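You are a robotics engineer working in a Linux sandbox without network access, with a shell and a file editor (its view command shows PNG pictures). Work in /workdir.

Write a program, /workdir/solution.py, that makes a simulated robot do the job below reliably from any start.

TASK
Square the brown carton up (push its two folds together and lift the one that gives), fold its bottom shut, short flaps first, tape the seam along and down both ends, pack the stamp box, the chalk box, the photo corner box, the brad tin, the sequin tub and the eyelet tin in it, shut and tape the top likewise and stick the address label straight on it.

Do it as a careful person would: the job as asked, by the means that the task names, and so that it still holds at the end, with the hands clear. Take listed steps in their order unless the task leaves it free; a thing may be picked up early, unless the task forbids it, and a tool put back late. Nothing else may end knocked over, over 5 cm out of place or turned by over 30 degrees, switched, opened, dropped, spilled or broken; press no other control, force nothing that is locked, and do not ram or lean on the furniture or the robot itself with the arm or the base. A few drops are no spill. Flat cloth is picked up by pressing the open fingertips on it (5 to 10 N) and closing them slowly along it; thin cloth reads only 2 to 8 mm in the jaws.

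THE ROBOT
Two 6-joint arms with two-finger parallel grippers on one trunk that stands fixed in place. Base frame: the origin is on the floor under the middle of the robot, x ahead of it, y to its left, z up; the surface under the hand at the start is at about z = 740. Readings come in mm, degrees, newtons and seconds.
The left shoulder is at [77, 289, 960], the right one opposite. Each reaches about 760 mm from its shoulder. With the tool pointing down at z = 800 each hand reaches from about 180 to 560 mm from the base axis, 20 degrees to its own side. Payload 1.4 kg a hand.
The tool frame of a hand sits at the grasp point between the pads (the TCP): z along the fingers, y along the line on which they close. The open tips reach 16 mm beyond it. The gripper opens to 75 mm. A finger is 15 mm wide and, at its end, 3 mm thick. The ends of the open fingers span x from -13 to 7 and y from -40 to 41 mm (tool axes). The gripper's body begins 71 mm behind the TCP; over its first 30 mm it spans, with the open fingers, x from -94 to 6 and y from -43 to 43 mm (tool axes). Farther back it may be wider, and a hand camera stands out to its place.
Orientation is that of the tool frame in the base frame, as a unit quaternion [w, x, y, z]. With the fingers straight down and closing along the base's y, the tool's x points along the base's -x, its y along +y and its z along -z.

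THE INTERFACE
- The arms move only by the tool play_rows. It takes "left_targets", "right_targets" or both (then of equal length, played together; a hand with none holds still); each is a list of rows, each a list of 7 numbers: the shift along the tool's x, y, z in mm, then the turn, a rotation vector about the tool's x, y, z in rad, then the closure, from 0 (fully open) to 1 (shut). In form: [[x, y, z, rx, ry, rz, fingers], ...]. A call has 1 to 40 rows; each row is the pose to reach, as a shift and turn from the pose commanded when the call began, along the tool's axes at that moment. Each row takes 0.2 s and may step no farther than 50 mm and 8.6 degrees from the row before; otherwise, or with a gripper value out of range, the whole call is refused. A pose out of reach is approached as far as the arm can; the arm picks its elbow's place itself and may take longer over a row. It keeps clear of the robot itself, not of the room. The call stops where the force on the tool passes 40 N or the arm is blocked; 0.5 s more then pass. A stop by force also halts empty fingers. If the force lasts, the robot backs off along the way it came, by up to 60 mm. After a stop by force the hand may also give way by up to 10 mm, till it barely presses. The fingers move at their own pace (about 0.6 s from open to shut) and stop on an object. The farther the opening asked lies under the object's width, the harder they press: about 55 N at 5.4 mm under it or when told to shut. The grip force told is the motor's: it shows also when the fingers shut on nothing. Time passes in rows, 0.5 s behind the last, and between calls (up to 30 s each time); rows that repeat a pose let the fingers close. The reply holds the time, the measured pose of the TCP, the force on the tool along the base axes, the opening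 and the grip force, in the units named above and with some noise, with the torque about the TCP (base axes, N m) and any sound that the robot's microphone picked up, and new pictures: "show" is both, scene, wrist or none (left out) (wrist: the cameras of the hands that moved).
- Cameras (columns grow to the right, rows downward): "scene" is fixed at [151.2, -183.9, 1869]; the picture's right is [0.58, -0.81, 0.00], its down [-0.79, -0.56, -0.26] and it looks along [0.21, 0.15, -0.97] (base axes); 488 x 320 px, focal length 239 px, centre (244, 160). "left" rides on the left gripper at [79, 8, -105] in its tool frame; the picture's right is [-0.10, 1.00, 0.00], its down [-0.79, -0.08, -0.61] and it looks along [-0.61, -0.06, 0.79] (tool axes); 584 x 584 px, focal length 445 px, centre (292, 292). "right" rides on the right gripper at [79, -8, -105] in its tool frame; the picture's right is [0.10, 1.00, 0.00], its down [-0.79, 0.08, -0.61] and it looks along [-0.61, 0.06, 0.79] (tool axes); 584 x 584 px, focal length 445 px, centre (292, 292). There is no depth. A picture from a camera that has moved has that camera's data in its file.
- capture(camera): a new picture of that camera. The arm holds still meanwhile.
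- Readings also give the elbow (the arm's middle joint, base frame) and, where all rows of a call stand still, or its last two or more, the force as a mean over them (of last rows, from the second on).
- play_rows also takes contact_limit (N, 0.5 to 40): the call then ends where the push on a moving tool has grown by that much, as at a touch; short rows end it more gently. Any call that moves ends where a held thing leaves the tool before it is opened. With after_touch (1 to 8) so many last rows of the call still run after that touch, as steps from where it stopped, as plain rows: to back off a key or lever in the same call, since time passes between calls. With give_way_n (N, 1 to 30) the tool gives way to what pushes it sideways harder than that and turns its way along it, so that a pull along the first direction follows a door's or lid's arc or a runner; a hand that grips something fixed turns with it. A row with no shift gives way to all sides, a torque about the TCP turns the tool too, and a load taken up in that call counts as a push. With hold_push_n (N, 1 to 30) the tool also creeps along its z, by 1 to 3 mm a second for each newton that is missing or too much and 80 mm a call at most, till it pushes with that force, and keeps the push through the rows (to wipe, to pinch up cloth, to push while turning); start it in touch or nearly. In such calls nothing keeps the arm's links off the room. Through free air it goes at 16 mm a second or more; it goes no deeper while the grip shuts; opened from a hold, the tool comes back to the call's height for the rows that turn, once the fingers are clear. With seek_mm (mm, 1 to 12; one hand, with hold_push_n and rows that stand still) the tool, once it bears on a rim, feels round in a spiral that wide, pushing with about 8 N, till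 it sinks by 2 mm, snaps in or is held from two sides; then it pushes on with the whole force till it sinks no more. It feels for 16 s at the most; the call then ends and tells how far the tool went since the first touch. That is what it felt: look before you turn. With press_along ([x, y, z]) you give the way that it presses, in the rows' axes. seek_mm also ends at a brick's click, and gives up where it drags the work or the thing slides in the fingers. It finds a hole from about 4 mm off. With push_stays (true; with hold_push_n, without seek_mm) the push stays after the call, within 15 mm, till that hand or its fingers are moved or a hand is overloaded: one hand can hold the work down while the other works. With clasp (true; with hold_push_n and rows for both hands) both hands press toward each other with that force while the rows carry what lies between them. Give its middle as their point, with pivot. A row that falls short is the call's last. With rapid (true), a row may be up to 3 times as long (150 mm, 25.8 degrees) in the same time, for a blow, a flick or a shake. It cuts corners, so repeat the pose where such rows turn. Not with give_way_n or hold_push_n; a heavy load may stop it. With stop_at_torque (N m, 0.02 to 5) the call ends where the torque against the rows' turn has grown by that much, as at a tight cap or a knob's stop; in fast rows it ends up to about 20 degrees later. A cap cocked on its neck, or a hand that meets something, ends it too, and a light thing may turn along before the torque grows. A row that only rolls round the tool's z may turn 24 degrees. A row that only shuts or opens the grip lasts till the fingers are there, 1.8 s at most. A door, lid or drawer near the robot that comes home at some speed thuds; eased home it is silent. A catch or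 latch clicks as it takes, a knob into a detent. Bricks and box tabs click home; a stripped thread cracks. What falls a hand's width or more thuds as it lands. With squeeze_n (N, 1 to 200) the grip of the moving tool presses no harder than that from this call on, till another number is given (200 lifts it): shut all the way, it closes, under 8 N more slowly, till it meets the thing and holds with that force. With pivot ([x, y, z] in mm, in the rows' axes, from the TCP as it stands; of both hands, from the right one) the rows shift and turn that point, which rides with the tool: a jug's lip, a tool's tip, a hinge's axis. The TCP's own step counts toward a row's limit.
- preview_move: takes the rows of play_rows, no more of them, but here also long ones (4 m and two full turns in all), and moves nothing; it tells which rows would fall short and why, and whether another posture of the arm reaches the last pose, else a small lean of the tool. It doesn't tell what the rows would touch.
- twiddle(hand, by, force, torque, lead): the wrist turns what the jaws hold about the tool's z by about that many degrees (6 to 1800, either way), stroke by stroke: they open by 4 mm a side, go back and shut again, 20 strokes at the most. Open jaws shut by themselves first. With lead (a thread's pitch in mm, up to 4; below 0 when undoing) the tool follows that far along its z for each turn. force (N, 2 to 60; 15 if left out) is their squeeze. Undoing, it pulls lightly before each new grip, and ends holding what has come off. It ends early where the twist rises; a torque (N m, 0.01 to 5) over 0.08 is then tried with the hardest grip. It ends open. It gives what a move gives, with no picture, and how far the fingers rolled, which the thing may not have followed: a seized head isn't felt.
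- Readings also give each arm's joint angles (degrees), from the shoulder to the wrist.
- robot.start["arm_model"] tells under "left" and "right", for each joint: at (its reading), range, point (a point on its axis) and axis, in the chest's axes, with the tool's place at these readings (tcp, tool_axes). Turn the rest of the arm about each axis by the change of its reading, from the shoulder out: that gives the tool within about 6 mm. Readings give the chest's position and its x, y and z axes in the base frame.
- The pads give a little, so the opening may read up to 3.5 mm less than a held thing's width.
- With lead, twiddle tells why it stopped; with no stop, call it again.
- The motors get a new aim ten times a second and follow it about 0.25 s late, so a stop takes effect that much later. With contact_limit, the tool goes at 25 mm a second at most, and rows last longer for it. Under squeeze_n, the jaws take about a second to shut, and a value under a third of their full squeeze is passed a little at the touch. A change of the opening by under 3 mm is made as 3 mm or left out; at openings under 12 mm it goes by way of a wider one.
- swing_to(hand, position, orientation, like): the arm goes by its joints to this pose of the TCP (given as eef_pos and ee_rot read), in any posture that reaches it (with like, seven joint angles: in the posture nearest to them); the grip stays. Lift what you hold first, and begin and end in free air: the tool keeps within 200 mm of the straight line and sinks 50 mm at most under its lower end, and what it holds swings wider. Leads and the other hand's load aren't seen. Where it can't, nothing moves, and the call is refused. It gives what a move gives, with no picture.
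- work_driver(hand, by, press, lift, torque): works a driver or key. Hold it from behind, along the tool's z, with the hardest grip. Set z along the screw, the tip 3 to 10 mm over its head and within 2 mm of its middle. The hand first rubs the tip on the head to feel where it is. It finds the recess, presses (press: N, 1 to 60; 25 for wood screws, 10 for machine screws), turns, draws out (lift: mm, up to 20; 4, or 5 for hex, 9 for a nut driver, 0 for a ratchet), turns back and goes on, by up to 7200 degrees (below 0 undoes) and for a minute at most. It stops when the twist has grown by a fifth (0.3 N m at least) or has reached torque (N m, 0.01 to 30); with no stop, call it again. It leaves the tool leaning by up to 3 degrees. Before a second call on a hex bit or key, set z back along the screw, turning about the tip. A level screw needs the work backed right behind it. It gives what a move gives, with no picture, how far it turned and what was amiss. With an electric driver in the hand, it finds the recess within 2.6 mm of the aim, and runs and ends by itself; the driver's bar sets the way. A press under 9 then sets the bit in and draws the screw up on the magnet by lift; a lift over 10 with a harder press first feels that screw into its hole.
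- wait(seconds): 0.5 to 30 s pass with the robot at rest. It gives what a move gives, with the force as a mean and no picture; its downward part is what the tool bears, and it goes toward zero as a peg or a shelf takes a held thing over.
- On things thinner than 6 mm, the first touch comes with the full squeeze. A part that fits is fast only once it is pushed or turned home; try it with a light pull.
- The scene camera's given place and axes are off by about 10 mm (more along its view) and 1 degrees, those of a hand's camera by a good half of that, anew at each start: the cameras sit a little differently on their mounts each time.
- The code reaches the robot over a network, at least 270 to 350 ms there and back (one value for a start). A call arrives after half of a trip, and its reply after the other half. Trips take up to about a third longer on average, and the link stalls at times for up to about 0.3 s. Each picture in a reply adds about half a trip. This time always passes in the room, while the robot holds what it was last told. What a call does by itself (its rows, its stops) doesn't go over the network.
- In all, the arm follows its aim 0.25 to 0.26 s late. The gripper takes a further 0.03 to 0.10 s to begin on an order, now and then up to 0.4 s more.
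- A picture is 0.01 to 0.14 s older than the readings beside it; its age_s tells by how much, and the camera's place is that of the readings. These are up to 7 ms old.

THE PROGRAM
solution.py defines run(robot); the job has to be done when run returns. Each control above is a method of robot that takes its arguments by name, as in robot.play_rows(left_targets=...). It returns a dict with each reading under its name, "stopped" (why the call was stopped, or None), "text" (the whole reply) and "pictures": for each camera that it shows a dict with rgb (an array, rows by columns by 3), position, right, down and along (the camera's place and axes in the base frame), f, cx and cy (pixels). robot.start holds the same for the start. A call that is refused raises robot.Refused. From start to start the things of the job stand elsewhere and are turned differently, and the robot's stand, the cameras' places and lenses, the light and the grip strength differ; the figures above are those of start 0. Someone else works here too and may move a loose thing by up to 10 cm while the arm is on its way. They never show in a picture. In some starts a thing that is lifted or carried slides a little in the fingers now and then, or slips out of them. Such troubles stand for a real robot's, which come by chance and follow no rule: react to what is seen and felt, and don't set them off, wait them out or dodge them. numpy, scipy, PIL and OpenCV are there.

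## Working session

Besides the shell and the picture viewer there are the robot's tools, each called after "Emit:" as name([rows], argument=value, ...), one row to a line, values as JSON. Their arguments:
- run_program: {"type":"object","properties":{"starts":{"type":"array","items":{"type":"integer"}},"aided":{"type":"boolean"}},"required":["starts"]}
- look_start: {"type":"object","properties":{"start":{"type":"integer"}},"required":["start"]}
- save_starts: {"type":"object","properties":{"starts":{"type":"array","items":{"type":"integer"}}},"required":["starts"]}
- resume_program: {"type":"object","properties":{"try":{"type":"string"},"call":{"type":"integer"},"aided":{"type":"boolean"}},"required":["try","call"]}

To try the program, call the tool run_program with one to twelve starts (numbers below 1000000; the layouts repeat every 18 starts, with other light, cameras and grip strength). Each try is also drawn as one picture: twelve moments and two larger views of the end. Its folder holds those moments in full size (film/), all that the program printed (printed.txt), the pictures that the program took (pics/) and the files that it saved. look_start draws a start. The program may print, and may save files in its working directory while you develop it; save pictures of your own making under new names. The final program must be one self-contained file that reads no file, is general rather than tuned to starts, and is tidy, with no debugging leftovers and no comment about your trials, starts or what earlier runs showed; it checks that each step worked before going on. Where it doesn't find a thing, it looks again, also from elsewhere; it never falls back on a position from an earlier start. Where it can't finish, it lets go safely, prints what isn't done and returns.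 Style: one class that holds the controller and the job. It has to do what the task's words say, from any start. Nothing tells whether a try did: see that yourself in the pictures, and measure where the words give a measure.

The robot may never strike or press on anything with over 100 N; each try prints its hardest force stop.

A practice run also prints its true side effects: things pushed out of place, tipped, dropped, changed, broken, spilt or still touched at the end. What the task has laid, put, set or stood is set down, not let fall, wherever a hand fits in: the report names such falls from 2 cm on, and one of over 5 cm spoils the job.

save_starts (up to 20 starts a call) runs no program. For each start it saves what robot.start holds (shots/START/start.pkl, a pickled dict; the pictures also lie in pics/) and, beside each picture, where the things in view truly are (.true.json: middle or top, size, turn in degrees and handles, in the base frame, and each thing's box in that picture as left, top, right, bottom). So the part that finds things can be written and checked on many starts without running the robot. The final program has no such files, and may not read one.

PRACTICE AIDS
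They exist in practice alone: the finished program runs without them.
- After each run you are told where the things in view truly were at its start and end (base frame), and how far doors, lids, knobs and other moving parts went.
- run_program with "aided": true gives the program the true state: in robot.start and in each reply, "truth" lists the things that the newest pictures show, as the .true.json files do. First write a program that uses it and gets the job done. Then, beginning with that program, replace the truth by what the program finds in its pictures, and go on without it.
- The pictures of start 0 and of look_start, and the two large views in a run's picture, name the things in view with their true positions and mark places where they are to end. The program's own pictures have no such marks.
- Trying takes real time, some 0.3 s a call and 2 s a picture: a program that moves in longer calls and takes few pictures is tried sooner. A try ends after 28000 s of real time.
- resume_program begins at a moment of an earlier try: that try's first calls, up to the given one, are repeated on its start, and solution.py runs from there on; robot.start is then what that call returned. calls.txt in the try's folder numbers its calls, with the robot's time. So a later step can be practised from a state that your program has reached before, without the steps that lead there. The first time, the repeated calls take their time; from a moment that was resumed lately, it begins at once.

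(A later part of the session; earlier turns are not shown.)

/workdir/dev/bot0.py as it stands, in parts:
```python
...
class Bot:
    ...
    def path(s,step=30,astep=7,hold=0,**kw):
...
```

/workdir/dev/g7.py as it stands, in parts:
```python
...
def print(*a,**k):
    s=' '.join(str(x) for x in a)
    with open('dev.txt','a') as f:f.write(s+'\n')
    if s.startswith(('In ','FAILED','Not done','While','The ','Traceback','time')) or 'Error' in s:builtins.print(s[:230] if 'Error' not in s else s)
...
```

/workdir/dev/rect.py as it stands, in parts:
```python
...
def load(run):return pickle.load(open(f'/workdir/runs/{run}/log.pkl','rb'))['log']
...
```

Emit:
run_program(starts=[107,106,105,104,103,102,97,98,96,94,95,91])

```text
start 107: the program ran to its end; ended at 1993 s after 733 calls; force stops 0; side effects: none; picture: runs/140_start107/film.png
truly, at the start (base frame, mm): stamp box middle [215.0, -266.0, 755.0], turned 18.0 degrees; brown carton inside top [280.0, 70.0, 825.0], turned -90.0 degrees; chalk box middle [278.0, -507.0, 751.0], turned -77.0 degrees; photo corner box middle [487.0, 21.0, 758.0], turned 83.0 degrees; brad tin middle [326.0, -375.0, 752.0], turned -107.0 degrees; sequin tub middle [413.0, -235.0, 760.0], turned -68.0 degrees; eyelet tin middle [517.0, 445.0, 755.0], turned -70.0 degrees; address label middle [445.0, -408.0, 815.0], turned -90.0 degrees; brown carton left wall middle [325.0, 100.0, 750.0], turned to 2.0 degrees (shut 90.0, open 0.0); brown carton left top flap middle [412.0, 100.0, 750.0], turned to 0.0 degrees (shut 90.0, open 0.0); brown carton left bottom flap middle [238.0, 100.0, 750.0], turned to 0.0 degrees (shut 90.0, open 0.0); brown carton right wall middle [325.0, -120.0, 746.0], turned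 to 2.0 degrees (shut 90.0, open 0.0); brown carton front top flap middle [416.0, 70.0, 743.0], turned to 0.0 degrees (shut 90.0, open 0.0); brown carton front bottom flap middle [234.0, 70.0, 743.0], turned to 0.0 degrees (shut 90.0, open 0.0); brown carton back wall middle [325.0, -90.0, 753.0], turned to 178.0 degrees (shut 90.0, open 0.0); brown carton right top flap middle [412.0, -120.0, 746.0], turned to -0.0 degrees (shut 90.0, open 0.0)
truly, at the end (base frame, mm): brown carton middle [360.0, 125.0, 794.0], turned 36.0 degrees; address label middle [433.0, 32.0, 846.0], turned -53.0 degrees; red tape gun middle [369.0, 269.0, 769.0], turned 0.0 degrees; label feeder middle [471.0, -408.0, 777.0], turned -90.0 degrees; brown carton front top flap middle [384.0, 92.0, 844.0], turned to 90.2 degrees (shut 90.0, open 0.0); brown carton left top flap middle [351.0, 17.0, 841.0], turned to 89.9 degrees (shut 90.0, open 0.0); brown carton back top flap middle [433.0, 26.0, 844.0], turned to 90.2 degrees (shut 90.0, open 0.0); brown carton left wall middle [318.0, -7.0, 794.0], turned to 89.7 degrees (shut 90.0, open 0.0); brown carton back wall middle [457.0, -7.0, 794.0], turned to 90.3 degrees (shut 90.0, open 0.0)
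truly, parts that move: brown carton left wall turns from 90 (shut) to 0 (open) degrees: 2 at the start, 2 to 135 on the way, 89.7 at the end; brown carton left top flap turns from 90 (shut) to 0 (open) degrees: 0 at the start, -0.1 to 139 on the way, 89.9 at the end; brown carton left bottom flap turns from 90 (shut) to 0 (open) degrees: 0 at the start, -0.7 to 152.1 on the way, 89.7 at the end; brown carton right wall turns from 90 (shut) to 0 (open) degrees: 2 at the start, 2 to 135 on the way, 89.7 at the end; brown carton front top flap turns from 90 (shut) to 0 (open) degrees: 0 at the start, -1 to 90.3 on the way, 90.2 at the end; brown carton front bottom flap turns from 90 (shut) to 0 (open) degrees: 0 at the start, -3 to 90.3 on the way, 90 at the end; brown carton back wall turns from 90 (shut) to 0 (open) degrees: 178 at the start, 45 to 178 on the way, 90.3 at the end; brown carton right top flap turns from 90 (shut) to 0 (open) degrees: -0 at the start, -0.9 to 139 on the way, 89.9 at the end
In tape_seam, the roller does not get over the edge.
The carton is packed, taped and labelled.

start 106: the program ran to its end; ended at 1908 s after 710 calls; force stops 0; side effects: none; picture: runs/140_start106/film.png
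truly, at the start (base frame, mm): brown carton middle [442.0, 60.0, 743.0], turned -98.0 degrees; stamp box middle [303.0, -273.0, 755.0], turned -13.0 degrees; brown carton inside top [398.0, 67.0, 825.0], turned -98.0 degrees; chalk box middle [409.0, -263.0, 752.0], turned 91.0 degrees; photo corner box middle [631.0, -279.0, 757.0], turned -57.0 degrees; brad tin middle [383.0, -420.0, 752.0], turned -87.0 degrees; sequin tub middle [600.0, -182.0, 760.0], turned -162.0 degrees; eyelet tin middle [598.0, 393.0, 755.0], turned -142.0 degrees; address label middle [504.0, -451.0, 815.0], turned -124.0 degrees; brown carton left bottom flap middle [360.0, 103.0, 750.0], turned to 0.0 degrees (shut 90.0, open 0.0); brown carton front bottom flap middle [352.0, 74.0, 743.0], turned to 0.0 degrees (shut 90.0, open 0.0); brown carton right bottom flap middle [328.0, -115.0, 746.0], turned to -0.0 degrees (shut 90.0, open 0.0); brown carton right wall middle [414.0, -128.0, 746.0], turned to 2.0 degrees (shut 90.0, open 0.0); brown carton back bottom flap middle [328.0, -85.0, 753.0], turned to 0.0 degrees (shut 90.0, open 0.0); brown carton back wall middle [419.0, -98.0, 753.0], turned to 178.0 degrees (shut 90.0, open 0.0); brown carton left wall middle [447.0, 90.0, 750.0], turned to 2.0 degrees (shut 90.0, open 0.0)
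truly, at the end (base frame, mm): brown carton middle [475.0, -65.0, 794.0], turned -153.0 degrees; red tape gun middle [462.0, 267.0, 769.0], turned 2.0 degrees; brown carton back wall middle [401.0, 81.0, 794.0], turned to 90.2 degrees (shut 90.0, open 0.0); label feeder middle [526.0, -465.0, 777.0], turned -124.0 degrees; brown carton right wall middle [338.0, -43.0, 794.0], turned to 89.8 degrees (shut 90.0, open 0.0); brown carton back top flap middle [419.0, 44.0, 845.0], turned to 89.7 degrees (shut 90.0, open 0.0); brown carton front top flap middle [456.0, -29.0, 844.0], turned to 90.3 degrees (shut 90.0, open 0.0)
truly, parts that move: brown carton left bottom flap turns from 90 (shut) to 0 (open) degrees: 0 at the start, -0.1 to 152 on the way, 89.7 at the end; brown carton front bottom flap turns from 90 (shut) to 0 (open) degrees: 0 at the start, -1.4 to 90.3 on the way, 90 at the end; brown carton right bottom flap turns from 90 (shut) to 0 (open) degrees: -0 at the start, -0.4 to 144.1 on the way, 89.7 at the end; brown carton right wall turns from 90 (shut) to 0 (open) degrees: 2 at the start, 2 to 135 on the way, 89.8 at the end; brown carton back bottom flap turns from 90 (shut) to 0 (open) degrees: 0 at the start, -1 to 90.3 on the way, 90 at the end; brown carton back wall turns from 90 (shut) to 0 (open) degrees: 178 at the start, 45 to 178 on the way, 90.2 at the end; brown carton left wall turns from 90 (shut) to 0 (open) degrees: 2 at the start, 2 to 135 on the way, 89.8 at the end; brown carton left top flap turns from 90 (shut) to 0 (open) degrees: 0 at the start, -0.2 to 139 on the way, 90 at the end
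In pack, a move was stopped (stopped in row 5 (right hand): the held thing left the tool; the commanded pose is now the measured one).
The carton is packed, taped and labelled.

start 105: the program ran to its end; ended at 2006 s after 725 calls; force stops 1, the hardest at 40 N; side effects: none; picture: runs/140_start105/film.png
truly, at the start (base frame, mm): brown carton middle [472.0, 37.0, 743.0], turned -79.0 degrees; stamp box middle [415.0, -396.0, 755.0], turned -94.0 degrees; brown carton inside top [429.0, 29.0, 825.0], turned -79.0 degrees; chalk box middle [637.0, -282.0, 751.0], turned 91.0 degrees; photo corner box middle [495.0, -282.0, 757.0], turned -118.0 degrees; brad tin middle [481.0, -530.0, 752.0], turned -146.0 degrees; sequin tub middle [560.0, -465.0, 759.0], turned -102.0 degrees; eyelet tin middle [629.0, 436.0, 755.0], turned -117.0 degrees; address label middle [685.0, -430.0, 815.0], turned -74.0 degrees; brown carton left bottom flap middle [381.0, 51.0, 750.0], turned to 0.0 degrees (shut 90.0, open 0.0); brown carton front bottom flap middle [383.0, 20.0, 743.0], turned to 0.0 degrees (shut 90.0, open 0.0); brown carton left wall middle [467.0, 67.0, 750.0], turned to 2.0 degrees (shut 90.0, open 0.0); brown carton back bottom flap middle [412.0, -137.0, 753.0], turned to 0.0 degrees (shut 90.0, open 0.0); brown carton back wall middle [502.0, -120.0, 753.0], turned to 178.0 degrees (shut 90.0, open 0.0); brown carton left top flap middle [553.0, 83.0, 750.0], turned to 0.0 degrees (shut 90.0, open 0.0); brown carton front top flap middle [562.0, 54.0, 743.0], turned to 0.0 degrees (shut 90.0, open 0.0)
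truly, at the end (base frame, mm): brown carton middle [476.0, -71.0, 794.0], turned -153.0 degrees; address label middle [453.0, -33.0, 846.0], turned -62.0 degrees; brown carton back wall middle [400.0, 74.0, 794.0], turned to 90.3 degrees (shut 90.0, open 0.0); brown carton right wall middle [338.0, -50.0, 794.0], turned to 89.7 degrees (shut 90.0, open 0.0); brown carton back top flap middle [418.0, 38.0, 845.0], turned to 89.9 degrees (shut 90.0, open 0.0); brown carton front top flap middle [457.0, -34.0, 844.0], turned to 90.2 degrees (shut 90.0, open 0.0); brown carton left top flap middle [501.0, 35.0, 841.0], turned to 89.9 degrees (shut 90.0, open 0.0); red tape gun middle [597.0, 305.0, 769.0], turned -4.0 degrees; brown carton left wall middle [537.0, 54.0, 794.0], turned to 89.7 degrees (shut 90.0, open 0.0)
truly, parts that move: brown carton left bottom flap turns from 90 (shut) to 0 (open) degrees: 0 at the start, 0 to 154.1 on the way, 89.7 at the end; brown carton front bottom flap turns from 90 (shut) to 0 (open) degrees: 0 at the start, -4.6 to 90.3 on the way, 90 at the end; brown carton left wall turns from 90 (shut) to 0 (open) degrees: 2 at the start, 2 to 135 on the way, 89.7 at the end; brown carton back bottom flap turns from 90 (shut) to 0 (open) degrees: 0 at the start, -3.2 to 90.3 on the way, 90 at the end; brown carton back wall turns from 90 (shut) to 0 (open) degrees: 178 at the start, 45 to 178 on the way, 90.3 at the end; brown carton left top flap turns from 90 (shut) to 0 (open) degrees: 0 at the start, 0 to 139 on the way, 89.9 at the end; brown carton front top flap turns from 90 (shut) to 0 (open) degrees: 0 at the start, -1.2 to 90.3 on the way, 90.2 at the end; brown carton back top flap turns from 90 (shut) to 0 (open) degrees: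 0 at the start, -0.2 to 90.3 on the way, 89.9 at the end
The carton is packed, taped and labelled.

start 104: the program ran to its end; ended at 1999 s after 742 calls; force stops 1, the hardest at 40 N; side effects: none; picture: runs/140_start104/film.png
truly, at the start (base frame, mm): brown carton middle [490.0, 121.0, 743.0], turned -101.0 degrees; stamp box middle [443.0, -290.0, 755.0], turned -103.0 degrees; brown carton inside top [446.0, 130.0, 825.0], turned -101.0 degrees; chalk box middle [474.0, -189.0, 752.0], turned -35.0 degrees; photo corner box middle [579.0, -196.0, 758.0], turned -158.0 degrees; sequin tub middle [525.0, -338.0, 759.0], turned 179.0 degrees; eyelet tin middle [694.0, 460.0, 755.0], turned 10.0 degrees; address label middle [610.0, -375.0, 815.0], turned -91.0 degrees; brown carton right bottom flap middle [368.0, -49.0, 746.0], turned to -0.0 degrees (shut 90.0, open 0.0); brown carton right wall middle [454.0, -66.0, 746.0], turned to 2.0 degrees (shut 90.0, open 0.0); brown carton back bottom flap middle [370.0, -19.0, 753.0], turned to 0.0 degrees (shut 90.0, open 0.0); brown carton back wall middle [460.0, -36.0, 753.0], turned to 178.0 degrees (shut 90.0, open 0.0); brown carton front bottom flap middle [400.0, 138.0, 743.0], turned to 0.0 degrees (shut 90.0, open 0.0); brown carton left bottom flap middle [410.0, 167.0, 750.0], turned to 0.0 degrees (shut 90.0, open 0.0); brown carton right top flap middle [540.0, -82.0, 746.0], turned to -0.0 degrees (shut 90.0, open 0.0); brown carton back top flap middle [550.0, -53.0, 753.0], turned to 0.0 degrees (shut 90.0, open 0.0)
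truly, at the end (base frame, mm): brown carton middle [405.0, 75.0, 794.0], turned 28.0 degrees; address label middle [460.0, -31.0, 847.0], turned -62.0 degrees; brown carton left wall middle [346.0, -50.0, 794.0], turned to 89.7 degrees (shut 90.0, open 0.0); brown carton left top flap middle [382.0, -31.0, 841.0], turned to 89.9 degrees (shut 90.0, open 0.0); red tape gun middle [534.0, 331.0, 769.0], turned -3.0 degrees; brown carton front top flap middle [425.0, 39.0, 845.0], turned to 90.0 degrees (shut 90.0, open 0.0); brown carton back top flap middle [464.0, -33.0, 844.0], turned to 90.2 degrees (shut 90.0, open 0.0); brown carton back wall middle [484.0, -69.0, 794.0], turned to 90.3 degrees (shut 90.0, open 0.0); label feeder middle [636.0, -376.0, 777.0], turned -91.0 degrees
truly, parts that move: brown carton right bottom flap turns from 90 (shut) to 0 (open) degrees: -0 at the start, -0.2 to 144.1 on the way, 89.7 at the end; brown carton right wall turns from 90 (shut) to 0 (open) degrees: 2 at the start, 2 to 135 on the way, 89.7 at the end; brown carton back bottom flap turns from 90 (shut) to 0 (open) degrees: 0 at the start, -4.4 to 90.3 on the way, 90 at the end; brown carton back wall turns from 90 (shut) to 0 (open) degrees: 178 at the start, 45 to 178 on the way, 90.3 at the end; brown carton front bottom flap turns from 90 (shut) to 0 (open) degrees: 0 at the start, -6.2 to 90.4 on the way, 90 at the end; brown carton left bottom flap turns from 90 (shut) to 0 (open) degrees: 0 at the start, 0 to 153.8 on the way, 89.7 at the end; brown carton right top flap turns from 90 (shut) to 0 (open) degrees: -0 at the start, -0 to 138.9 on the way, 89.9 at the end; brown carton back top flap turns from 90 (shut) to 0 (open) degrees: 0 at the start, -0.3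 to 90.3 on the way, 90.2 at the end
In square_up, a move was stopped (stopped in row 4 (left hand): the force on the tool passed its limit at 40 N (the readings are from after the stop); the commanded pose is now the measured one).
The carton is packed, taped and labelled.

start 103: the program ran to its end; ended at 1946 s after 729 calls; force stops 0; side effects: none; picture: runs/140_start103/film.png
truly, at the start (base frame, mm): brown carton middle [425.0, 170.0, 743.0], turned -90.0 degrees; stamp box middle [331.0, -165.0, 756.0], turned -69.0 degrees; brown carton inside top [380.0, 170.0, 825.0], turned -90.0 degrees; chalk box middle [490.0, -179.0, 751.0], turned -44.0 degrees; photo corner box middle [358.0, -383.0, 757.0], turned -137.0 degrees; brad tin middle [370.0, -288.0, 752.0], turned 91.0 degrees; sequin tub middle [595.0, -206.0, 759.0], turned 71.0 degrees; eyelet tin middle [623.0, 488.0, 755.0], turned -158.0 degrees; address label middle [545.0, -308.0, 815.0], turned -90.0 degrees; brown carton front bottom flap middle [334.0, 170.0, 743.0], turned to 0.0 degrees (shut 90.0, open 0.0); brown carton left bottom flap middle [338.0, 200.0, 750.0], turned to 0.0 degrees (shut 90.0, open 0.0); brown carton back bottom flap middle [334.0, 10.0, 753.0], turned to 0.0 degrees (shut 90.0, open 0.0); brown carton left wall middle [425.0, 200.0, 750.0], turned to 2.0 degrees (shut 90.0, open 0.0); brown carton right bottom flap middle [338.0, -20.0, 746.0], turned to -0.0 degrees (shut 90.0, open 0.0); brown carton back wall middle [425.0, 10.0, 753.0], turned to 178.0 degrees (shut 90.0, open 0.0); brown carton right wall middle [425.0, -20.0, 746.0], turned to 2.0 degrees (shut 90.0, open 0.0)
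truly, at the end (base frame, mm): brown carton middle [398.0, 116.0, 794.0], turned 32.0 degrees; address label middle [473.0, 21.0, 846.0], turned -58.0 degrees; red tape gun middle [446.0, 373.0, 769.0], turned -1.0 degrees; brown carton front top flap middle [419.0, 81.0, 845.0], turned to 90.0 degrees (shut 90.0, open 0.0); label feeder middle [571.0, -308.0, 777.0], turned -90.0 degrees; brown carton right top flap middle [502.0, 84.0, 841.0], turned to 90.0 degrees (shut 90.0, open 0.0); brown carton left wall middle [347.0, -13.0, 794.0], turned to 89.7 degrees (shut 90.0, open 0.0); brown carton right wall middle [536.0, 105.0, 794.0], turned to 89.7 degrees (shut 90.0, open 0.0); brown carton back top flap middle [463.0, 11.0, 844.0], turned to 90.3 degrees (shut 90.0, open 0.0); brown carton back wall middle [485.0, -23.0, 794.0], turned to 90.3 degrees (shut 90.0, open 0.0)
truly, parts that move: brown carton front bottom flap turns from 90 (shut) to 0 (open) degrees: 0 at the start, -2.5 to 90.4 on the way, 90 at the end; brown carton left bottom flap turns from 90 (shut) to 0 (open) degrees: 0 at the start, 0 to 155.4 on the way, 89.7 at the end; brown carton back bottom flap turns from 90 (shut) to 0 (open) degrees: 0 at the start, -2 to 90.3 on the way, 90 at the end; brown carton left wall turns from 90 (shut) to 0 (open) degrees: 2 at the start, 2 to 135 on the way, 89.7 at the end; brown carton right bottom flap turns from 90 (shut) to 0 (open) degrees: -0 at the start, -0 to 148.1 on the way, 89.7 at the end; brown carton back wall turns from 90 (shut) to 0 (open) degrees: 178 at the start, 45 to 178 on the way, 90.3 at the end; brown carton right wall turns from 90 (shut) to 0 (open) degrees: 2 at the start, 2 to 135 on the way, 89.7 at the end; brown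 carton left top flap turns from 90 (shut) to 0 (open) degrees: 0 at the start, -1.3 to 139 on the way, 90 at the end
The carton is packed, taped and labelled.

start 102: the program ran to its end; ended at 2097 s after 792 calls; force stops 0; side effects: none; picture: runs/140_start102/film.png
truly, at the start (base frame, mm): brown carton middle [531.0, 85.0, 743.0], turned -117.0 degrees; stamp box middle [353.0, -275.0, 755.0], turned 127.0 degrees; brown carton inside top [491.0, 105.0, 825.0], turned -117.0 degrees; chalk box middle [351.0, -366.0, 751.0], turned -7.0 degrees; photo corner box middle [447.0, -244.0, 757.0], turned -142.0 degrees; brad tin middle [480.0, -356.0, 752.0], turned -13.0 degrees; sequin tub middle [553.0, -240.0, 759.0], turned 161.0 degrees; eyelet tin middle [670.0, 567.0, 755.0], turned 40.0 degrees; address label middle [653.0, -304.0, 815.0], turned -78.0 degrees; brown carton back bottom flap middle [378.0, -17.0, 753.0], turned to 0.0 degrees (shut 90.0, open 0.0); brown carton front bottom flap middle [450.0, 126.0, 743.0], turned to 0.0 degrees (shut 90.0, open 0.0); brown carton right bottom flap middle [368.0, -46.0, 746.0], turned to -0.0 degrees (shut 90.0, open 0.0); brown carton left bottom flap middle [467.0, 151.0, 750.0], turned to 0.0 degrees (shut 90.0, open 0.0); brown carton back wall middle [460.0, -58.0, 753.0], turned to 178.0 degrees (shut 90.0, open 0.0); brown carton right wall middle [446.0, -85.0, 746.0], turned to 2.0 degrees (shut 90.0, open 0.0); brown carton left wall middle [545.0, 112.0, 750.0], turned to 2.0 degrees (shut 90.0, open 0.0)
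truly, at the end (base frame, mm): brown carton middle [397.0, 88.0, 794.0], turned 29.0 degrees; address label middle [454.0, -25.0, 846.0], turned -62.0 degrees; red tape gun middle [510.0, 395.0, 769.0], turned -9.0 degrees; brown carton front top flap middle [416.0, 52.0, 844.0], turned to 90.1 degrees (shut 90.0, open 0.0); brown carton left wall middle [339.0, -38.0, 794.0], turned to 89.7 degrees (shut 90.0, open 0.0); brown carton back top flap middle [457.0, -19.0, 844.0], turned to 90.3 degrees (shut 90.0, open 0.0); brown carton back wall middle [477.0, -55.0, 794.0], turned to 90.3 degrees (shut 90.0, open 0.0); brown carton right wall middle [534.0, 71.0, 794.0], turned to 89.7 degrees (shut 90.0, open 0.0)
truly, parts that move: brown carton back bottom flap turns from 90 (shut) to 0 (open) degrees: 0 at the start, -4.4 to 90.4 on the way, 90 at the end; brown carton front bottom flap turns from 90 (shut) to 0 (open) degrees: 0 at the start, -7.6 to 90.4 on the way, 90 at the end; brown carton right bottom flap turns from 90 (shut) to 0 (open) degrees: -0 at the start, -0 to 146.6 on the way, 89.7 at the end; brown carton left bottom flap turns from 90 (shut) to 0 (open) degrees: 0 at the start, 0 to 155.4 on the way, 89.7 at the end; brown carton back wall turns from 90 (shut) to 0 (open) degrees: 178 at the start, 45 to 178 on the way, 90.3 at the end; brown carton right wall turns from 90 (shut) to 0 (open) degrees: 2 at the start, 2 to 135 on the way, 89.7 at the end; brown carton left wall turns from 90 (shut) to 0 (open) degrees: 2 at the start, 2 to 135 on the way, 89.7 at the end; brown carton left top flap turns from 90 (shut) to 0 (open) degrees: 0 at the start, -0.1 to 139 on the way, 90 at the end
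In tape_seam, the tape does not run out along the seam.
The carton is packed, taped and labelled.

start 97: the program ran to its end; ended at 1961 s after 746 calls; force stops 0; side effects: none; picture: runs/140_start97/film.png
truly, at the start (base frame, mm): brown carton middle [467.0, 139.0, 743.0], turned -74.0 degrees; stamp box middle [370.0, -193.0, 755.0], turned -103.0 degrees; brown carton inside top [424.0, 126.0, 825.0], turned -74.0 degrees; chalk box middle [536.0, -210.0, 751.0], turned 43.0 degrees; photo corner box middle [683.0, -207.0, 757.0], turned 166.0 degrees; brad tin middle [350.0, -332.0, 752.0], turned -103.0 degrees; sequin tub middle [492.0, -299.0, 759.0], turned -82.0 degrees; eyelet tin middle [712.0, 353.0, 755.0], turned 77.0 degrees; address label middle [647.0, -326.0, 815.0], turned -109.0 degrees; brown carton left bottom flap middle [374.0, 143.0, 750.0], turned to 0.0 degrees (shut 90.0, open 0.0); brown carton front bottom flap middle [379.0, 113.0, 743.0], turned to 0.0 degrees (shut 90.0, open 0.0); brown carton left wall middle [458.0, 168.0, 750.0], turned to 2.0 degrees (shut 90.0, open 0.0); brown carton back bottom flap middle [424.0, -40.0, 753.0], turned to 0.0 degrees (shut 90.0, open 0.0); brown carton right bottom flap middle [436.0, -68.0, 746.0], turned to -0.0 degrees (shut 90.0, open 0.0); brown carton left top flap middle [542.0, 192.0, 750.0], turned to 0.0 degrees (shut 90.0, open 0.0); brown carton front top flap middle [555.0, 164.0, 743.0], turned to 0.0 degrees (shut 90.0, open 0.0)
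truly, at the end (base frame, mm): brown carton middle [406.0, 92.0, 794.0], turned 28.0 degrees; address label middle [464.0, -20.0, 846.0], turned -63.0 degrees; red tape gun middle [493.0, 410.0, 769.0], turned 1.0 degrees; brown carton front top flap middle [426.0, 56.0, 844.0], turned to 90.1 degrees (shut 90.0, open 0.0); brown carton left wall middle [347.0, -33.0, 794.0], turned to 89.7 degrees (shut 90.0, open 0.0); brown carton right top flap middle [508.0, 54.0, 841.0], turned to 90.0 degrees (shut 90.0, open 0.0); brown carton back top flap middle [465.0, -16.0, 844.0], turned to 90.3 degrees (shut 90.0, open 0.0); brown carton back wall middle [484.0, -52.0, 794.0], turned to 90.3 degrees (shut 90.0, open 0.0); brown carton right wall middle [544.0, 73.0, 794.0], turned to 89.7 degrees (shut 90.0, open 0.0)
truly, parts that move: brown carton left bottom flap turns from 90 (shut) to 0 (open) degrees: 0 at the start, -0.3 to 154.2 on the way, 89.7 at the end; brown carton front bottom flap turns from 90 (shut) to 0 (open) degrees: 0 at the start, -5.8 to 90.4 on the way, 90 at the end; brown carton left wall turns from 90 (shut) to 0 (open) degrees: 2 at the start, 2 to 135 on the way, 89.7 at the end; brown carton back bottom flap turns from 90 (shut) to 0 (open) degrees: 0 at the start, -4.4 to 90.3 on the way, 90 at the end; brown carton right bottom flap turns from 90 (shut) to 0 (open) degrees: -0 at the start, -0 to 145.1 on the way, 89.7 at the end; brown carton left top flap turns from 90 (shut) to 0 (open) degrees: 0 at the start, 0 to 139 on the way, 90 at the end; brown carton front top flap turns from 90 (shut) to 0 (open) degrees: 0 at the start, -0.9 to 90.3 on the way, 90.1 at the end; brown carton back wall turns from 90 (shut) to 0 (open) degrees: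 178 at the start, 45 to 178 on the way, 90.3 at the end
In pack, the eyelet tin does not stay in its place.
The carton is packed, taped and labelled.

start 98: the program ran to its end; ended at 1918 s after 709 calls; force stops 0; side effects: none; picture: runs/140_start98/film.png
truly, at the start (base frame, mm): stamp box middle [333.0, -220.0, 755.0], turned -19.0 degrees; brown carton inside top [457.0, 100.0, 825.0], turned -106.0 degrees; chalk box middle [406.0, -310.0, 751.0], turned 7.0 degrees; brad tin middle [406.0, -416.0, 752.0], turned -1.0 degrees; sequin tub middle [533.0, -311.0, 759.0], turned 54.0 degrees; eyelet tin middle [691.0, 493.0, 755.0], turned 92.0 degrees; address label middle [709.0, -276.0, 815.0], turned -106.0 degrees; brown carton back bottom flap middle [367.0, -40.0, 753.0], turned to 0.0 degrees (shut 90.0, open 0.0); brown carton front bottom flap middle [412.0, 113.0, 743.0], turned to 0.0 degrees (shut 90.0, open 0.0); brown carton right bottom flap middle [362.0, -70.0, 746.0], turned to -0.0 degrees (shut 90.0, open 0.0); brown carton left bottom flap middle [424.0, 141.0, 750.0], turned to 0.0 degrees (shut 90.0, open 0.0); brown carton back wall middle [454.0, -66.0, 753.0], turned to 178.0 degrees (shut 90.0, open 0.0); brown carton right wall middle [446.0, -95.0, 746.0], turned to 2.0 degrees (shut 90.0, open 0.0); brown carton left wall middle [508.0, 116.0, 750.0], turned to 2.0 degrees (shut 90.0, open 0.0); brown carton right top flap middle [530.0, -120.0, 746.0], turned to -0.0 degrees (shut 90.0, open 0.0); brown carton back top flap middle [542.0, -92.0, 753.0], turned to 0.0 degrees (shut 90.0, open 0.0)
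truly, at the end (base frame, mm): brown carton middle [478.0, -69.0, 794.0], turned -152.0 degrees; red tape gun middle [512.0, 338.0, 769.0], turned -10.0 degrees; brown carton back wall middle [401.0, 75.0, 794.0], turned to 90.3 degrees (shut 90.0, open 0.0); brown carton right wall middle [341.0, -49.0, 794.0], turned to 89.7 degrees (shut 90.0, open 0.0); brown carton back top flap middle [420.0, 39.0, 845.0], turned to 89.7 degrees (shut 90.0, open 0.0); brown carton front top flap middle [459.0, -33.0, 844.0], turned to 90.3 degrees (shut 90.0, open 0.0)
truly, parts that move: brown carton back bottom flap turns from 90 (shut) to 0 (open) degrees: 0 at the start, -6.2 to 90.3 on the way, 90 at the end; brown carton front bottom flap turns from 90 (shut) to 0 (open) degrees: 0 at the start, -5.6 to 90.3 on the way, 90 at the end; brown carton right bottom flap turns from 90 (shut) to 0 (open) degrees: -0 at the start, -0 to 147.6 on the way, 89.7 at the end; brown carton left bottom flap turns from 90 (shut) to 0 (open) degrees: 0 at the start, 0 to 156 on the way, 89.7 at the end; brown carton back wall turns from 90 (shut) to 0 (open) degrees: 178 at the start, 45 to 178 on the way, 90.3 at the end; brown carton right wall turns from 90 (shut) to 0 (open) degrees: 2 at the start, 2 to 135 on the way, 89.7 at the end; brown carton left wall turns from 90 (shut) to 0 (open) degrees: 2 at the start, 2 to 135 on the way, 89.7 at the end; brown carton right top flap turns from 90 (shut) to 0 (open) degrees: -0 at the start, -0.1 to 139 on the way, 90 at the end
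The carton is packed, taped and labelled.

start 96: the program ran to its end; ended at 1850 s after 687 calls; force stops 0; side effects: none; picture: runs/140_start96/film.png
truly, at the start (base frame, mm): brown carton middle [410.0, 116.0, 743.0], turned -80.0 degrees; stamp box middle [370.0, -229.0, 755.0], turned 179.0 degrees; brown carton inside top [366.0, 109.0, 825.0], turned -80.0 degrees; chalk box middle [332.0, -416.0, 751.0], turned -32.0 degrees; photo corner box middle [531.0, -206.0, 758.0], turned -72.0 degrees; brad tin middle [527.0, -468.0, 752.0], turned 127.0 degrees; sequin tub middle [438.0, -360.0, 759.0], turned 22.0 degrees; eyelet tin middle [667.0, 333.0, 755.0], turned -106.0 degrees; address label middle [597.0, -345.0, 815.0], turned -79.0 degrees; brown carton right bottom flap middle [357.0, -86.0, 746.0], turned to -0.0 degrees (shut 90.0, open 0.0); brown carton back bottom flap middle [348.0, -57.0, 753.0], turned to 0.0 degrees (shut 90.0, open 0.0); brown carton right wall middle [443.0, -71.0, 746.0], turned to 2.0 degrees (shut 90.0, open 0.0); brown carton left bottom flap middle [319.0, 131.0, 750.0], turned to 0.0 degrees (shut 90.0, open 0.0); brown carton front bottom flap middle [320.0, 100.0, 743.0], turned to 0.0 degrees (shut 90.0, open 0.0); brown carton back wall middle [438.0, -41.0, 753.0], turned to 178.0 degrees (shut 90.0, open 0.0); brown carton left wall middle [405.0, 146.0, 750.0], turned to 2.0 degrees (shut 90.0, open 0.0)
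truly, at the end (base frame, mm): brown carton middle [398.0, 84.0, 794.0], turned 29.0 degrees; address label middle [457.0, -21.0, 846.0], turned -60.0 degrees; red tape gun middle [422.0, 355.0, 769.0], turned -18.0 degrees; brown carton front top flap middle [418.0, 48.0, 844.0], turned to 90.1 degrees (shut 90.0, open 0.0); brown carton left wall middle [341.0, -42.0, 794.0], turned to 89.7 degrees (shut 90.0, open 0.0); brown carton back top flap middle [459.0, -23.0, 844.0], turned to 90.3 degrees (shut 90.0, open 0.0); brown carton back wall middle [479.0, -59.0, 794.0], turned to 90.3 degrees (shut 90.0, open 0.0); brown carton right top flap middle [500.0, 47.0, 841.0], turned to 90.0 degrees (shut 90.0, open 0.0); label feeder middle [623.0, -340.0, 777.0], turned -79.0 degrees; brown carton right wall middle [536.0, 67.0, 794.0], turned to 89.7 degrees (shut 90.0, open 0.0)
truly, parts that move: brown carton right bottom flap turns from 90 (shut) to 0 (open) degrees: -0 at the start, -0 to 146 on the way, 89.7 at the end; brown carton back bottom flap turns from 90 (shut) to 0 (open) degrees: 0 at the start, -3.7 to 90.3 on the way, 90 at the end; brown carton right wall turns from 90 (shut) to 0 (open) degrees: 2 at the start, 2 to 135 on the way, 89.7 at the end; brown carton left bottom flap turns from 90 (shut) to 0 (open) degrees: 0 at the start, -0.1 to 154.7 on the way, 89.7 at the end; brown carton front bottom flap turns from 90 (shut) to 0 (open) degrees: 0 at the start, -3.8 to 90.3 on the way, 90 at the end; brown carton back wall turns from 90 (shut) to 0 (open) degrees: 178 at the start, 45 to 178 on the way, 90.3 at the end; brown carton left wall turns from 90 (shut) to 0 (open) degrees: 2 at the start, 2 to 135 on the way, 89.7 at the end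; brown carton left top flap turns from 90 (shut) to 0 (open) degrees: 0 at the start, -0.3 to 139.1 on the way, 90 at the end
In clear_away, the photo corner box is not between the fingers.
The carton is packed, taped and labelled.

start 94: the program ran to its end; ended at 2113 s after 790 calls; force stops 0; side effects: none; picture: runs/140_start94/film.png
truly, at the start (base frame, mm): brown carton middle [431.0, 120.0, 743.0], turned -91.0 degrees; stamp box middle [368.0, -372.0, 755.0], turned -114.0 degrees; brown carton inside top [386.0, 121.0, 825.0], turned -91.0 degrees; chalk box middle [536.0, -197.0, 751.0], turned -91.0 degrees; photo corner box middle [649.0, 14.0, 758.0], turned -108.0 degrees; brad tin middle [497.0, -379.0, 752.0], turned -57.0 degrees; sequin tub middle [464.0, -174.0, 759.0], turned 63.0 degrees; eyelet tin middle [569.0, 547.0, 755.0], turned 162.0 degrees; address label middle [600.0, -330.0, 815.0], turned -92.0 degrees; brown carton left bottom flap middle [344.0, 153.0, 750.0], turned to 0.0 degrees (shut 90.0, open 0.0); brown carton front bottom flap middle [339.0, 123.0, 743.0], turned to 0.0 degrees (shut 90.0, open 0.0); brown carton left wall middle [431.0, 150.0, 750.0], turned to 2.0 degrees (shut 90.0, open 0.0); brown carton back bottom flap middle [335.0, -37.0, 753.0], turned to 0.0 degrees (shut 90.0, open 0.0); brown carton back wall middle [427.0, -40.0, 753.0], turned to 178.0 degrees (shut 90.0, open 0.0); brown carton left top flap middle [519.0, 148.0, 750.0], turned to 0.0 degrees (shut 90.0, open 0.0); brown carton front top flap middle [522.0, 118.0, 743.0], turned to 0.0 degrees (shut 90.0, open 0.0)
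truly, at the end (base frame, mm): address label middle [462.0, -22.0, 846.0], turned -61.0 degrees; red tape gun middle [470.0, 404.0, 769.0], turned 8.0 degrees; brown carton front top flap middle [423.0, 54.0, 844.0], turned to 90.1 degrees (shut 90.0, open 0.0); brown carton left wall middle [347.0, -38.0, 794.0], turned to 89.7 degrees (shut 90.0, open 0.0); brown carton left top flap middle [382.0, -17.0, 841.0], turned to 89.9 degrees (shut 90.0, open 0.0); brown carton back top flap middle [465.0, -17.0, 844.0], turned to 90.2 degrees (shut 90.0, open 0.0); brown carton back wall middle [485.0, -52.0, 794.0], turned to 90.3 degrees (shut 90.0, open 0.0); label feeder middle [626.0, -331.0, 777.0], turned -92.0 degrees
truly, parts that move: brown carton left bottom flap turns from 90 (shut) to 0 (open) degrees: 0 at the start, 0 to 154.8 on the way, 89.7 at the end; brown carton front bottom flap turns from 90 (shut) to 0 (open) degrees: 0 at the start, -5.8 to 90.4 on the way, 90 at the end; brown carton left wall turns from 90 (shut) to 0 (open) degrees: 2 at the start, 2 to 135 on the way, 89.7 at the end; brown carton back bottom flap turns from 90 (shut) to 0 (open) degrees: 0 at the start, -3 to 90.4 on the way, 90 at the end; brown carton back wall turns from 90 (shut) to 0 (open) degrees: 178 at the start, 45 to 178 on the way, 90.3 at the end; brown carton left top flap turns from 90 (shut) to 0 (open) degrees: 0 at the start, 0 to 139 on the way, 89.9 at the end; brown carton front top flap turns from 90 (shut) to 0 (open) degrees: 0 at the start, -1 to 90.3 on the way, 90.1 at the end; brown carton back top flap turns from 90 (shut) to 0 (open) degrees: 0 at the start, -0.5 to 90.3 on the way, 90.2 at the end
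In tape_seam, the tape does not run out along the seam.
In tape_seam, the tape does not run out along the seam.
The carton is packed, taped and labelled.

start 95: the program ran to its end; ended at 2026 s after 746 calls; force stops 1, the hardest at 40 N; side effects: none; picture: runs/140_start95/film.png
truly, at the start (base frame, mm): brown carton middle [386.0, 22.0, 743.0], turned -101.0 degrees; stamp box middle [375.0, -326.0, 755.0], turned 76.0 degrees; brown carton inside top [342.0, 30.0, 825.0], turned -101.0 degrees; chalk box middle [336.0, -433.0, 751.0], turned -77.0 degrees; photo corner box middle [589.0, 1.0, 758.0], turned -76.0 degrees; brad tin middle [458.0, -380.0, 752.0], turned -150.0 degrees; sequin tub middle [598.0, -255.0, 760.0], turned 132.0 degrees; eyelet tin middle [671.0, 257.0, 755.0], turned 134.0 degrees; address label middle [618.0, -450.0, 815.0], turned -94.0 degrees; brown carton right wall middle [349.0, -165.0, 746.0], turned to 2.0 degrees (shut 90.0, open 0.0); brown carton right bottom flap middle [263.0, -148.0, 746.0], turned to -0.0 degrees (shut 90.0, open 0.0); brown carton back wall middle [355.0, -135.0, 753.0], turned to 178.0 degrees (shut 90.0, open 0.0); brown carton back bottom flap middle [265.0, -118.0, 753.0], turned to 0.0 degrees (shut 90.0, open 0.0); brown carton right top flap middle [435.0, -182.0, 746.0], turned to -0.0 degrees (shut 90.0, open 0.0); brown carton back top flap middle [444.0, -153.0, 753.0], turned to 0.0 degrees (shut 90.0, open 0.0); red tape gun middle [421.0, 232.0, 769.0], turned 1.0 degrees
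truly, at the end (base frame, mm): brown carton middle [387.0, 83.0, 794.0], turned 33.0 degrees; address label middle [448.0, -20.0, 846.0], turned -57.0 degrees; red tape gun middle [419.0, 229.0, 769.0], turned 0.0 degrees; brown carton front top flap middle [409.0, 49.0, 844.0], turned to 90.1 degrees (shut 90.0, open 0.0); brown carton left wall middle [338.0, -46.0, 794.0], turned to 89.7 degrees (shut 90.0, open 0.0); brown carton left top flap middle [372.0, -24.0, 841.0], turned to 90.0 degrees (shut 90.0, open 0.0); brown carton right top flap middle [492.0, 53.0, 841.0], turned to 90.0 degrees (shut 90.0, open 0.0); brown carton back top flap middle [454.0, -20.0, 844.0], turned to 90.3 degrees (shut 90.0, open 0.0); brown carton back wall middle [476.0, -54.0, 794.0], turned to 90.3 degrees (shut 90.0, open 0.0); label feeder middle [644.0, -452.0, 777.0], turned -94.0 degrees
truly, parts that move: brown carton right wall turns from 90 (shut) to 0 (open) degrees: 2 at the start, 2 to 135 on the way, 89.7 at the end; brown carton right bottom flap turns from 90 (shut) to 0 (open) degrees: -0 at the start, -0.2 to 144.4 on the way, 89.7 at the end; brown carton back wall turns from 90 (shut) to 0 (open) degrees: 178 at the start, 45 to 178 on the way, 90.3 at the end; brown carton back bottom flap turns from 90 (shut) to 0 (open) degrees: 0 at the start, -1.5 to 90.3 on the way, 90 at the end; brown carton right top flap turns from 90 (shut) to 0 (open) degrees: -0 at the start, -0 to 139 on the way, 90 at the end; brown carton back top flap turns from 90 (shut) to 0 (open) degrees: 0 at the start, -0.5 to 90.3 on the way, 90.3 at the end; brown carton front top flap turns from 90 (shut) to 0 (open) degrees: 0 at the start, -0.1 to 90.3 on the way, 90.1 at the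 end; brown carton left top flap turns from 90 (shut) to 0 (open) degrees: 0 at the start, -0.1 to 139 on the way, 90 at the end
In fold_short_flaps, a move was stopped (a pose was out of reach).
In fold_long_flaps, a move was stopped (a pose was out of reach).
The carton is packed, taped and labelled.

start 91: the program ran to its end; ended at 2314 s after 853 calls; force stops 1, the hardest at 40 N; side effects: none; picture: runs/140_start91/film.png
truly, at the start (base frame, mm): brown carton middle [325.0, 70.0, 743.0], turned -90.0 degrees; stamp box middle [219.0, -313.0, 755.0], turned 95.0 degrees; brown carton inside top [280.0, 70.0, 825.0], turned -90.0 degrees; chalk box middle [358.0, -280.0, 751.0], turned -110.0 degrees; photo corner box middle [498.0, -302.0, 757.0], turned 98.0 degrees; brad tin middle [348.0, -384.0, 752.0], turned -78.0 degrees; sequin tub middle [362.0, -471.0, 759.0], turned 23.0 degrees; eyelet tin middle [542.0, 438.0, 755.0], turned 54.0 degrees; address label middle [445.0, -408.0, 815.0], turned -90.0 degrees; brown carton front bottom flap middle [234.0, 70.0, 743.0], turned to 0.0 degrees (shut 90.0, open 0.0); brown carton left bottom flap middle [238.0, 100.0, 750.0], turned to 0.0 degrees (shut 90.0, open 0.0); brown carton left wall middle [325.0, 100.0, 750.0], turned to 2.0 degrees (shut 90.0, open 0.0); brown carton back bottom flap middle [234.0, -90.0, 753.0], turned to 0.0 degrees (shut 90.0, open 0.0); brown carton back wall middle [325.0, -90.0, 753.0], turned to 178.0 degrees (shut 90.0, open 0.0); brown carton right bottom flap middle [238.0, -120.0, 746.0], turned to -0.0 degrees (shut 90.0, open 0.0); brown carton right wall middle [325.0, -120.0, 746.0], turned to 2.0 degrees (shut 90.0, open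 0.0)
truly, at the end (base frame, mm): brown carton middle [360.0, 107.0, 794.0], turned 38.0 degrees; red tape gun middle [370.0, 270.0, 769.0], turned 0.0 degrees; label feeder middle [472.0, -407.0, 777.0], turned -90.0 degrees; brown carton front top flap middle [385.0, 75.0, 844.0], turned to 90.1 degrees (shut 90.0, open 0.0); brown carton right top flap middle [467.0, 87.0, 841.0], turned to 90.0 degrees (shut 90.0, open 0.0); brown carton left wall middle [323.0, -27.0, 794.0], turned to 89.6 degrees (shut 90.0, open 0.0); brown carton right wall middle [499.0, 112.0, 794.0], turned to 89.6 degrees (shut 90.0, open 0.0); brown carton back top flap middle [436.0, 11.0, 844.0], turned to 90.3 degrees (shut 90.0, open 0.0); brown carton back wall middle [462.0, -21.0, 794.0], turned to 90.4 degrees (shut 90.0, open 0.0)
truly, parts that move: brown carton front bottom flap turns from 90 (shut) to 0 (open) degrees: 0 at the start, -3.4 to 90.4 on the way, 90 at the end; brown carton left bottom flap turns from 90 (shut) to 0 (open) degrees: 0 at the start, 0 to 152.8 on the way, 89.7 at the end; brown carton left wall turns from 90 (shut) to 0 (open) degrees: 2 at the start, 2 to 135 on the way, 89.6 at the end; brown carton back bottom flap turns from 90 (shut) to 0 (open) degrees: 0 at the start, -3.3 to 90.3 on the way, 90 at the end; brown carton back wall turns from 90 (shut) to 0 (open) degrees: 178 at the start, 45 to 178 on the way, 90.4 at the end; brown carton right bottom flap turns from 90 (shut) to 0 (open) degrees: -0 at the start, -0 to 145.2 on the way, 89.7 at the end; brown carton right wall turns from 90 (shut) to 0 (open) degrees: 2 at the start, 2 to 135 on the way, 89.6 at the end; brown carton left top flap turns from 90 (shut) to 0 (open)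 degrees: 0 at the start, -0.4 to 139 on the way, 90 at the end
In tape_seam, the left hand finds no way to [ 261.  -94. 1008.].
In stick_label, the label is not on the carton.
The carton is packed, taped and labelled.
```

View /workdir/runs/140_start91/film.png

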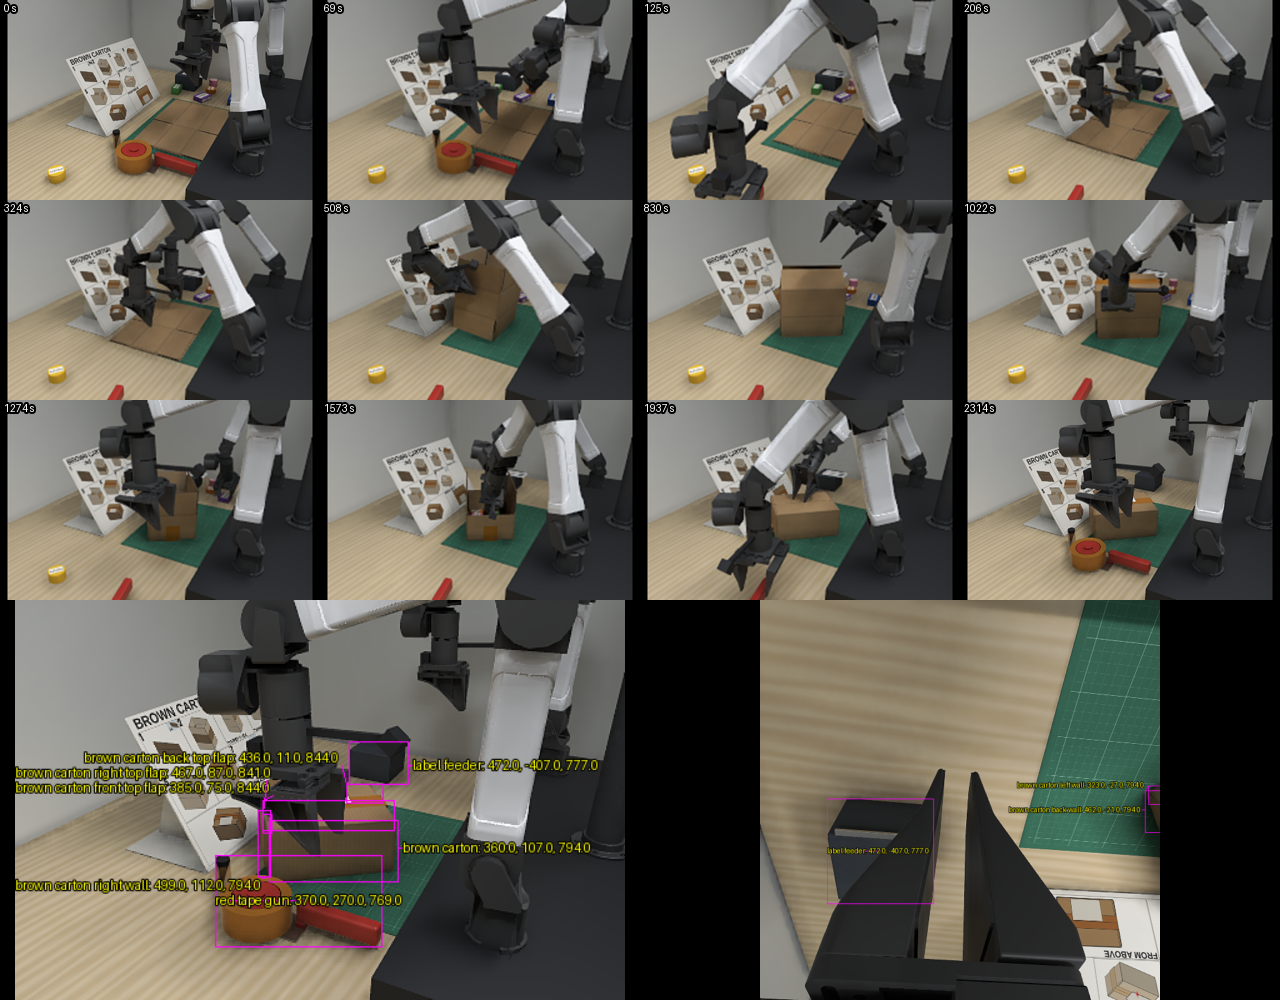

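```bash
cd /workdir/runs/140_start91; ls film | tr '\n' ' '; ls pics | wc -l; ls pics | tail -40 | grep png | tr '\n' ' '; tail -5 calls.txt | cut -c1-200; python -c "
from PIL import Image;import glob
print(Image.open('film.png').size,[Image.open(f).size for f in sorted(glob.glob('film/*.png'))[-3:]])"
```

```text
00_0s.png 01_69s.png 02_125s.png 03_206s.png 04_324s.png 05_508s.png 06_830s.png 07_1022s.png 08_1274s.png 09_1573s.png 10_1937s.png 11_2314s.png 242
752_left.png 753_right.png 760_left.png 762_left.png 765_left.png 818_left.png 819_right.png 821_right.png 823_left.png 828_left.png 831_right.png 833_right.png 851_left.png 860_left.png 863_right.png 865_right.png 881_left.png 904_left.png 908_left.png 910_left.png 849 2304.8 s play_rows
850 2306.0 s play_rows
851 2309.1 s play_rows
852 2310.9 s play_rows
853 2313.3 s play_rows
(1280, 1000) [(640, 400), (640, 400), (640, 400)]
```

```bash
cd /workdir/dev; cat ../runs/140_start91/pics/910_left.json | tr -d '\n ' | cut -c1-400; cat > vs.py <<'EOF'
import sys,glob,json,numpy as np,cv2,os
rows=[]
for run in sys.argv[1:]:
    P=[]
    for f in sorted(glob.glob(f'/workdir/runs/{run}/pics/*.png'),key=lambda f:int(os.path.basename(f).split('_')[0])):
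        if 'scene' in f:continue
        j=json.load(open(f[:-4]+'.json'));a=j.get('along') or j.get('looks_along');P.append((f,'left' in f,np.degrees(np.arcsin(-a[2])),np.degrees(np.arctan2(a[1],a[0])),j['position']))
    T=[i for i,p in enumerate(P) if i>20 and p[1] and not P[i-1][1] and -125<p[3]<-65 and p[2]<52 and 25<P[i-1][3]<80 and P[i-1][4][2]<1150]
    I=[i for i,p in enumerate(P) if T and T[0]<i<T[-1] and p[2]>72 and abs(p[4][1])<110 and p[4][2]>1080]
    b=[t for t in T if t<I[-1]][-1];sel=[b-1,b,I[-1],T[-1]-1,T[-1],len(P)-1];print(run,len(T),[os.path.basename(P[i][0])[:-4] for i in sel])
    ims=[cv2.resize(cv2.imread(P[i][0])[40:430,90:500],(256,244),interpolation=cv2.INTER_AREA) for i in sel];cv2.putText(ims[0],run[9:],(4,20),0,.7,(0,255,255),2);rows.append(np.hstack(ims))
cv2.imwrite('/workdir/v/a.png',np.vstack(rows))
EOF
python vs.py 140_start91 140_start94 140_start102 140_start107
```

```text
{"position":[336.6,397.3,937.7],"right":[-0.9931,-0.1131,-0.0319],"down":[-0.1086,0.7798,0.6166],"along":[-0.0449,0.6158,-0.7866],"f":445.3,"cx":292.0,"cy":292.0,"age_s":0.042}
140_start91 3 ['422_right', '424_left', '607_left', '821_right', '823_left', '910_left']Traceback (most recent call last):
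  File "/workdir/dev/vs.py", line 10, in <module>
    b=[t for t in T if t<I[-1]][-1];sel=[b-1,b,I[-1],T[-1]-1,T[-1],len(P)-1];print(run,len(T),[os.path.basename(P[i][0])[:-4] for i in sel])
                         ~^^^^
IndexError: list index out of range
```

```bash
cd /workdir/dev; python - <<'EOF'
s=open('vs.py').read()
s=s.replace("p[2]>72 and abs(p[4][1])<110 and p[4][2]>1080]","p[2]>64 and abs(p[4][1])<130 and p[4][2]>1060]")
s=s.replace("sel=[b-1,b,I[-1],T[-1]-1,T[-1],len(P)-1]","lab=[i for i,p in enumerate(P) if p[1] and -85<p[3]<-15 and p[2]>52][-1];sel=[b-1,b,I[-1],T[-1]-1,T[-1],lab]")
s=s.replace("print(run,len(T),[os.path.basename(P[i][0])[:-4] for i in sel])","print(run,len(T),*[os.path.basename(P[i][0])[:-4] for i in sel])")
open('vs.py','w').write(s)
EOF
python vs.py 140_start91 140_start94 140_start102 140_start107
```

```text
140_start91 3 422_right 424_left 610_right 821_right 823_left 904_leftTraceback (most recent call last):
  File "/workdir/dev/vs.py", line 10, in <module>
    b=[t for t in T if t<I[-1]][-1];lab=[i for i,p in enumerate(P) if p[1] and -85<p[3]<-15 and p[2]>52][-1];sel=[b-1,b,I[-1],T[-1]-1,T[-1],lab];print(run,len(T),*[os.path.basename(P[i][0])[:-4] for i in sel])
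                         ~^^^^
IndexError: list index out of range
```

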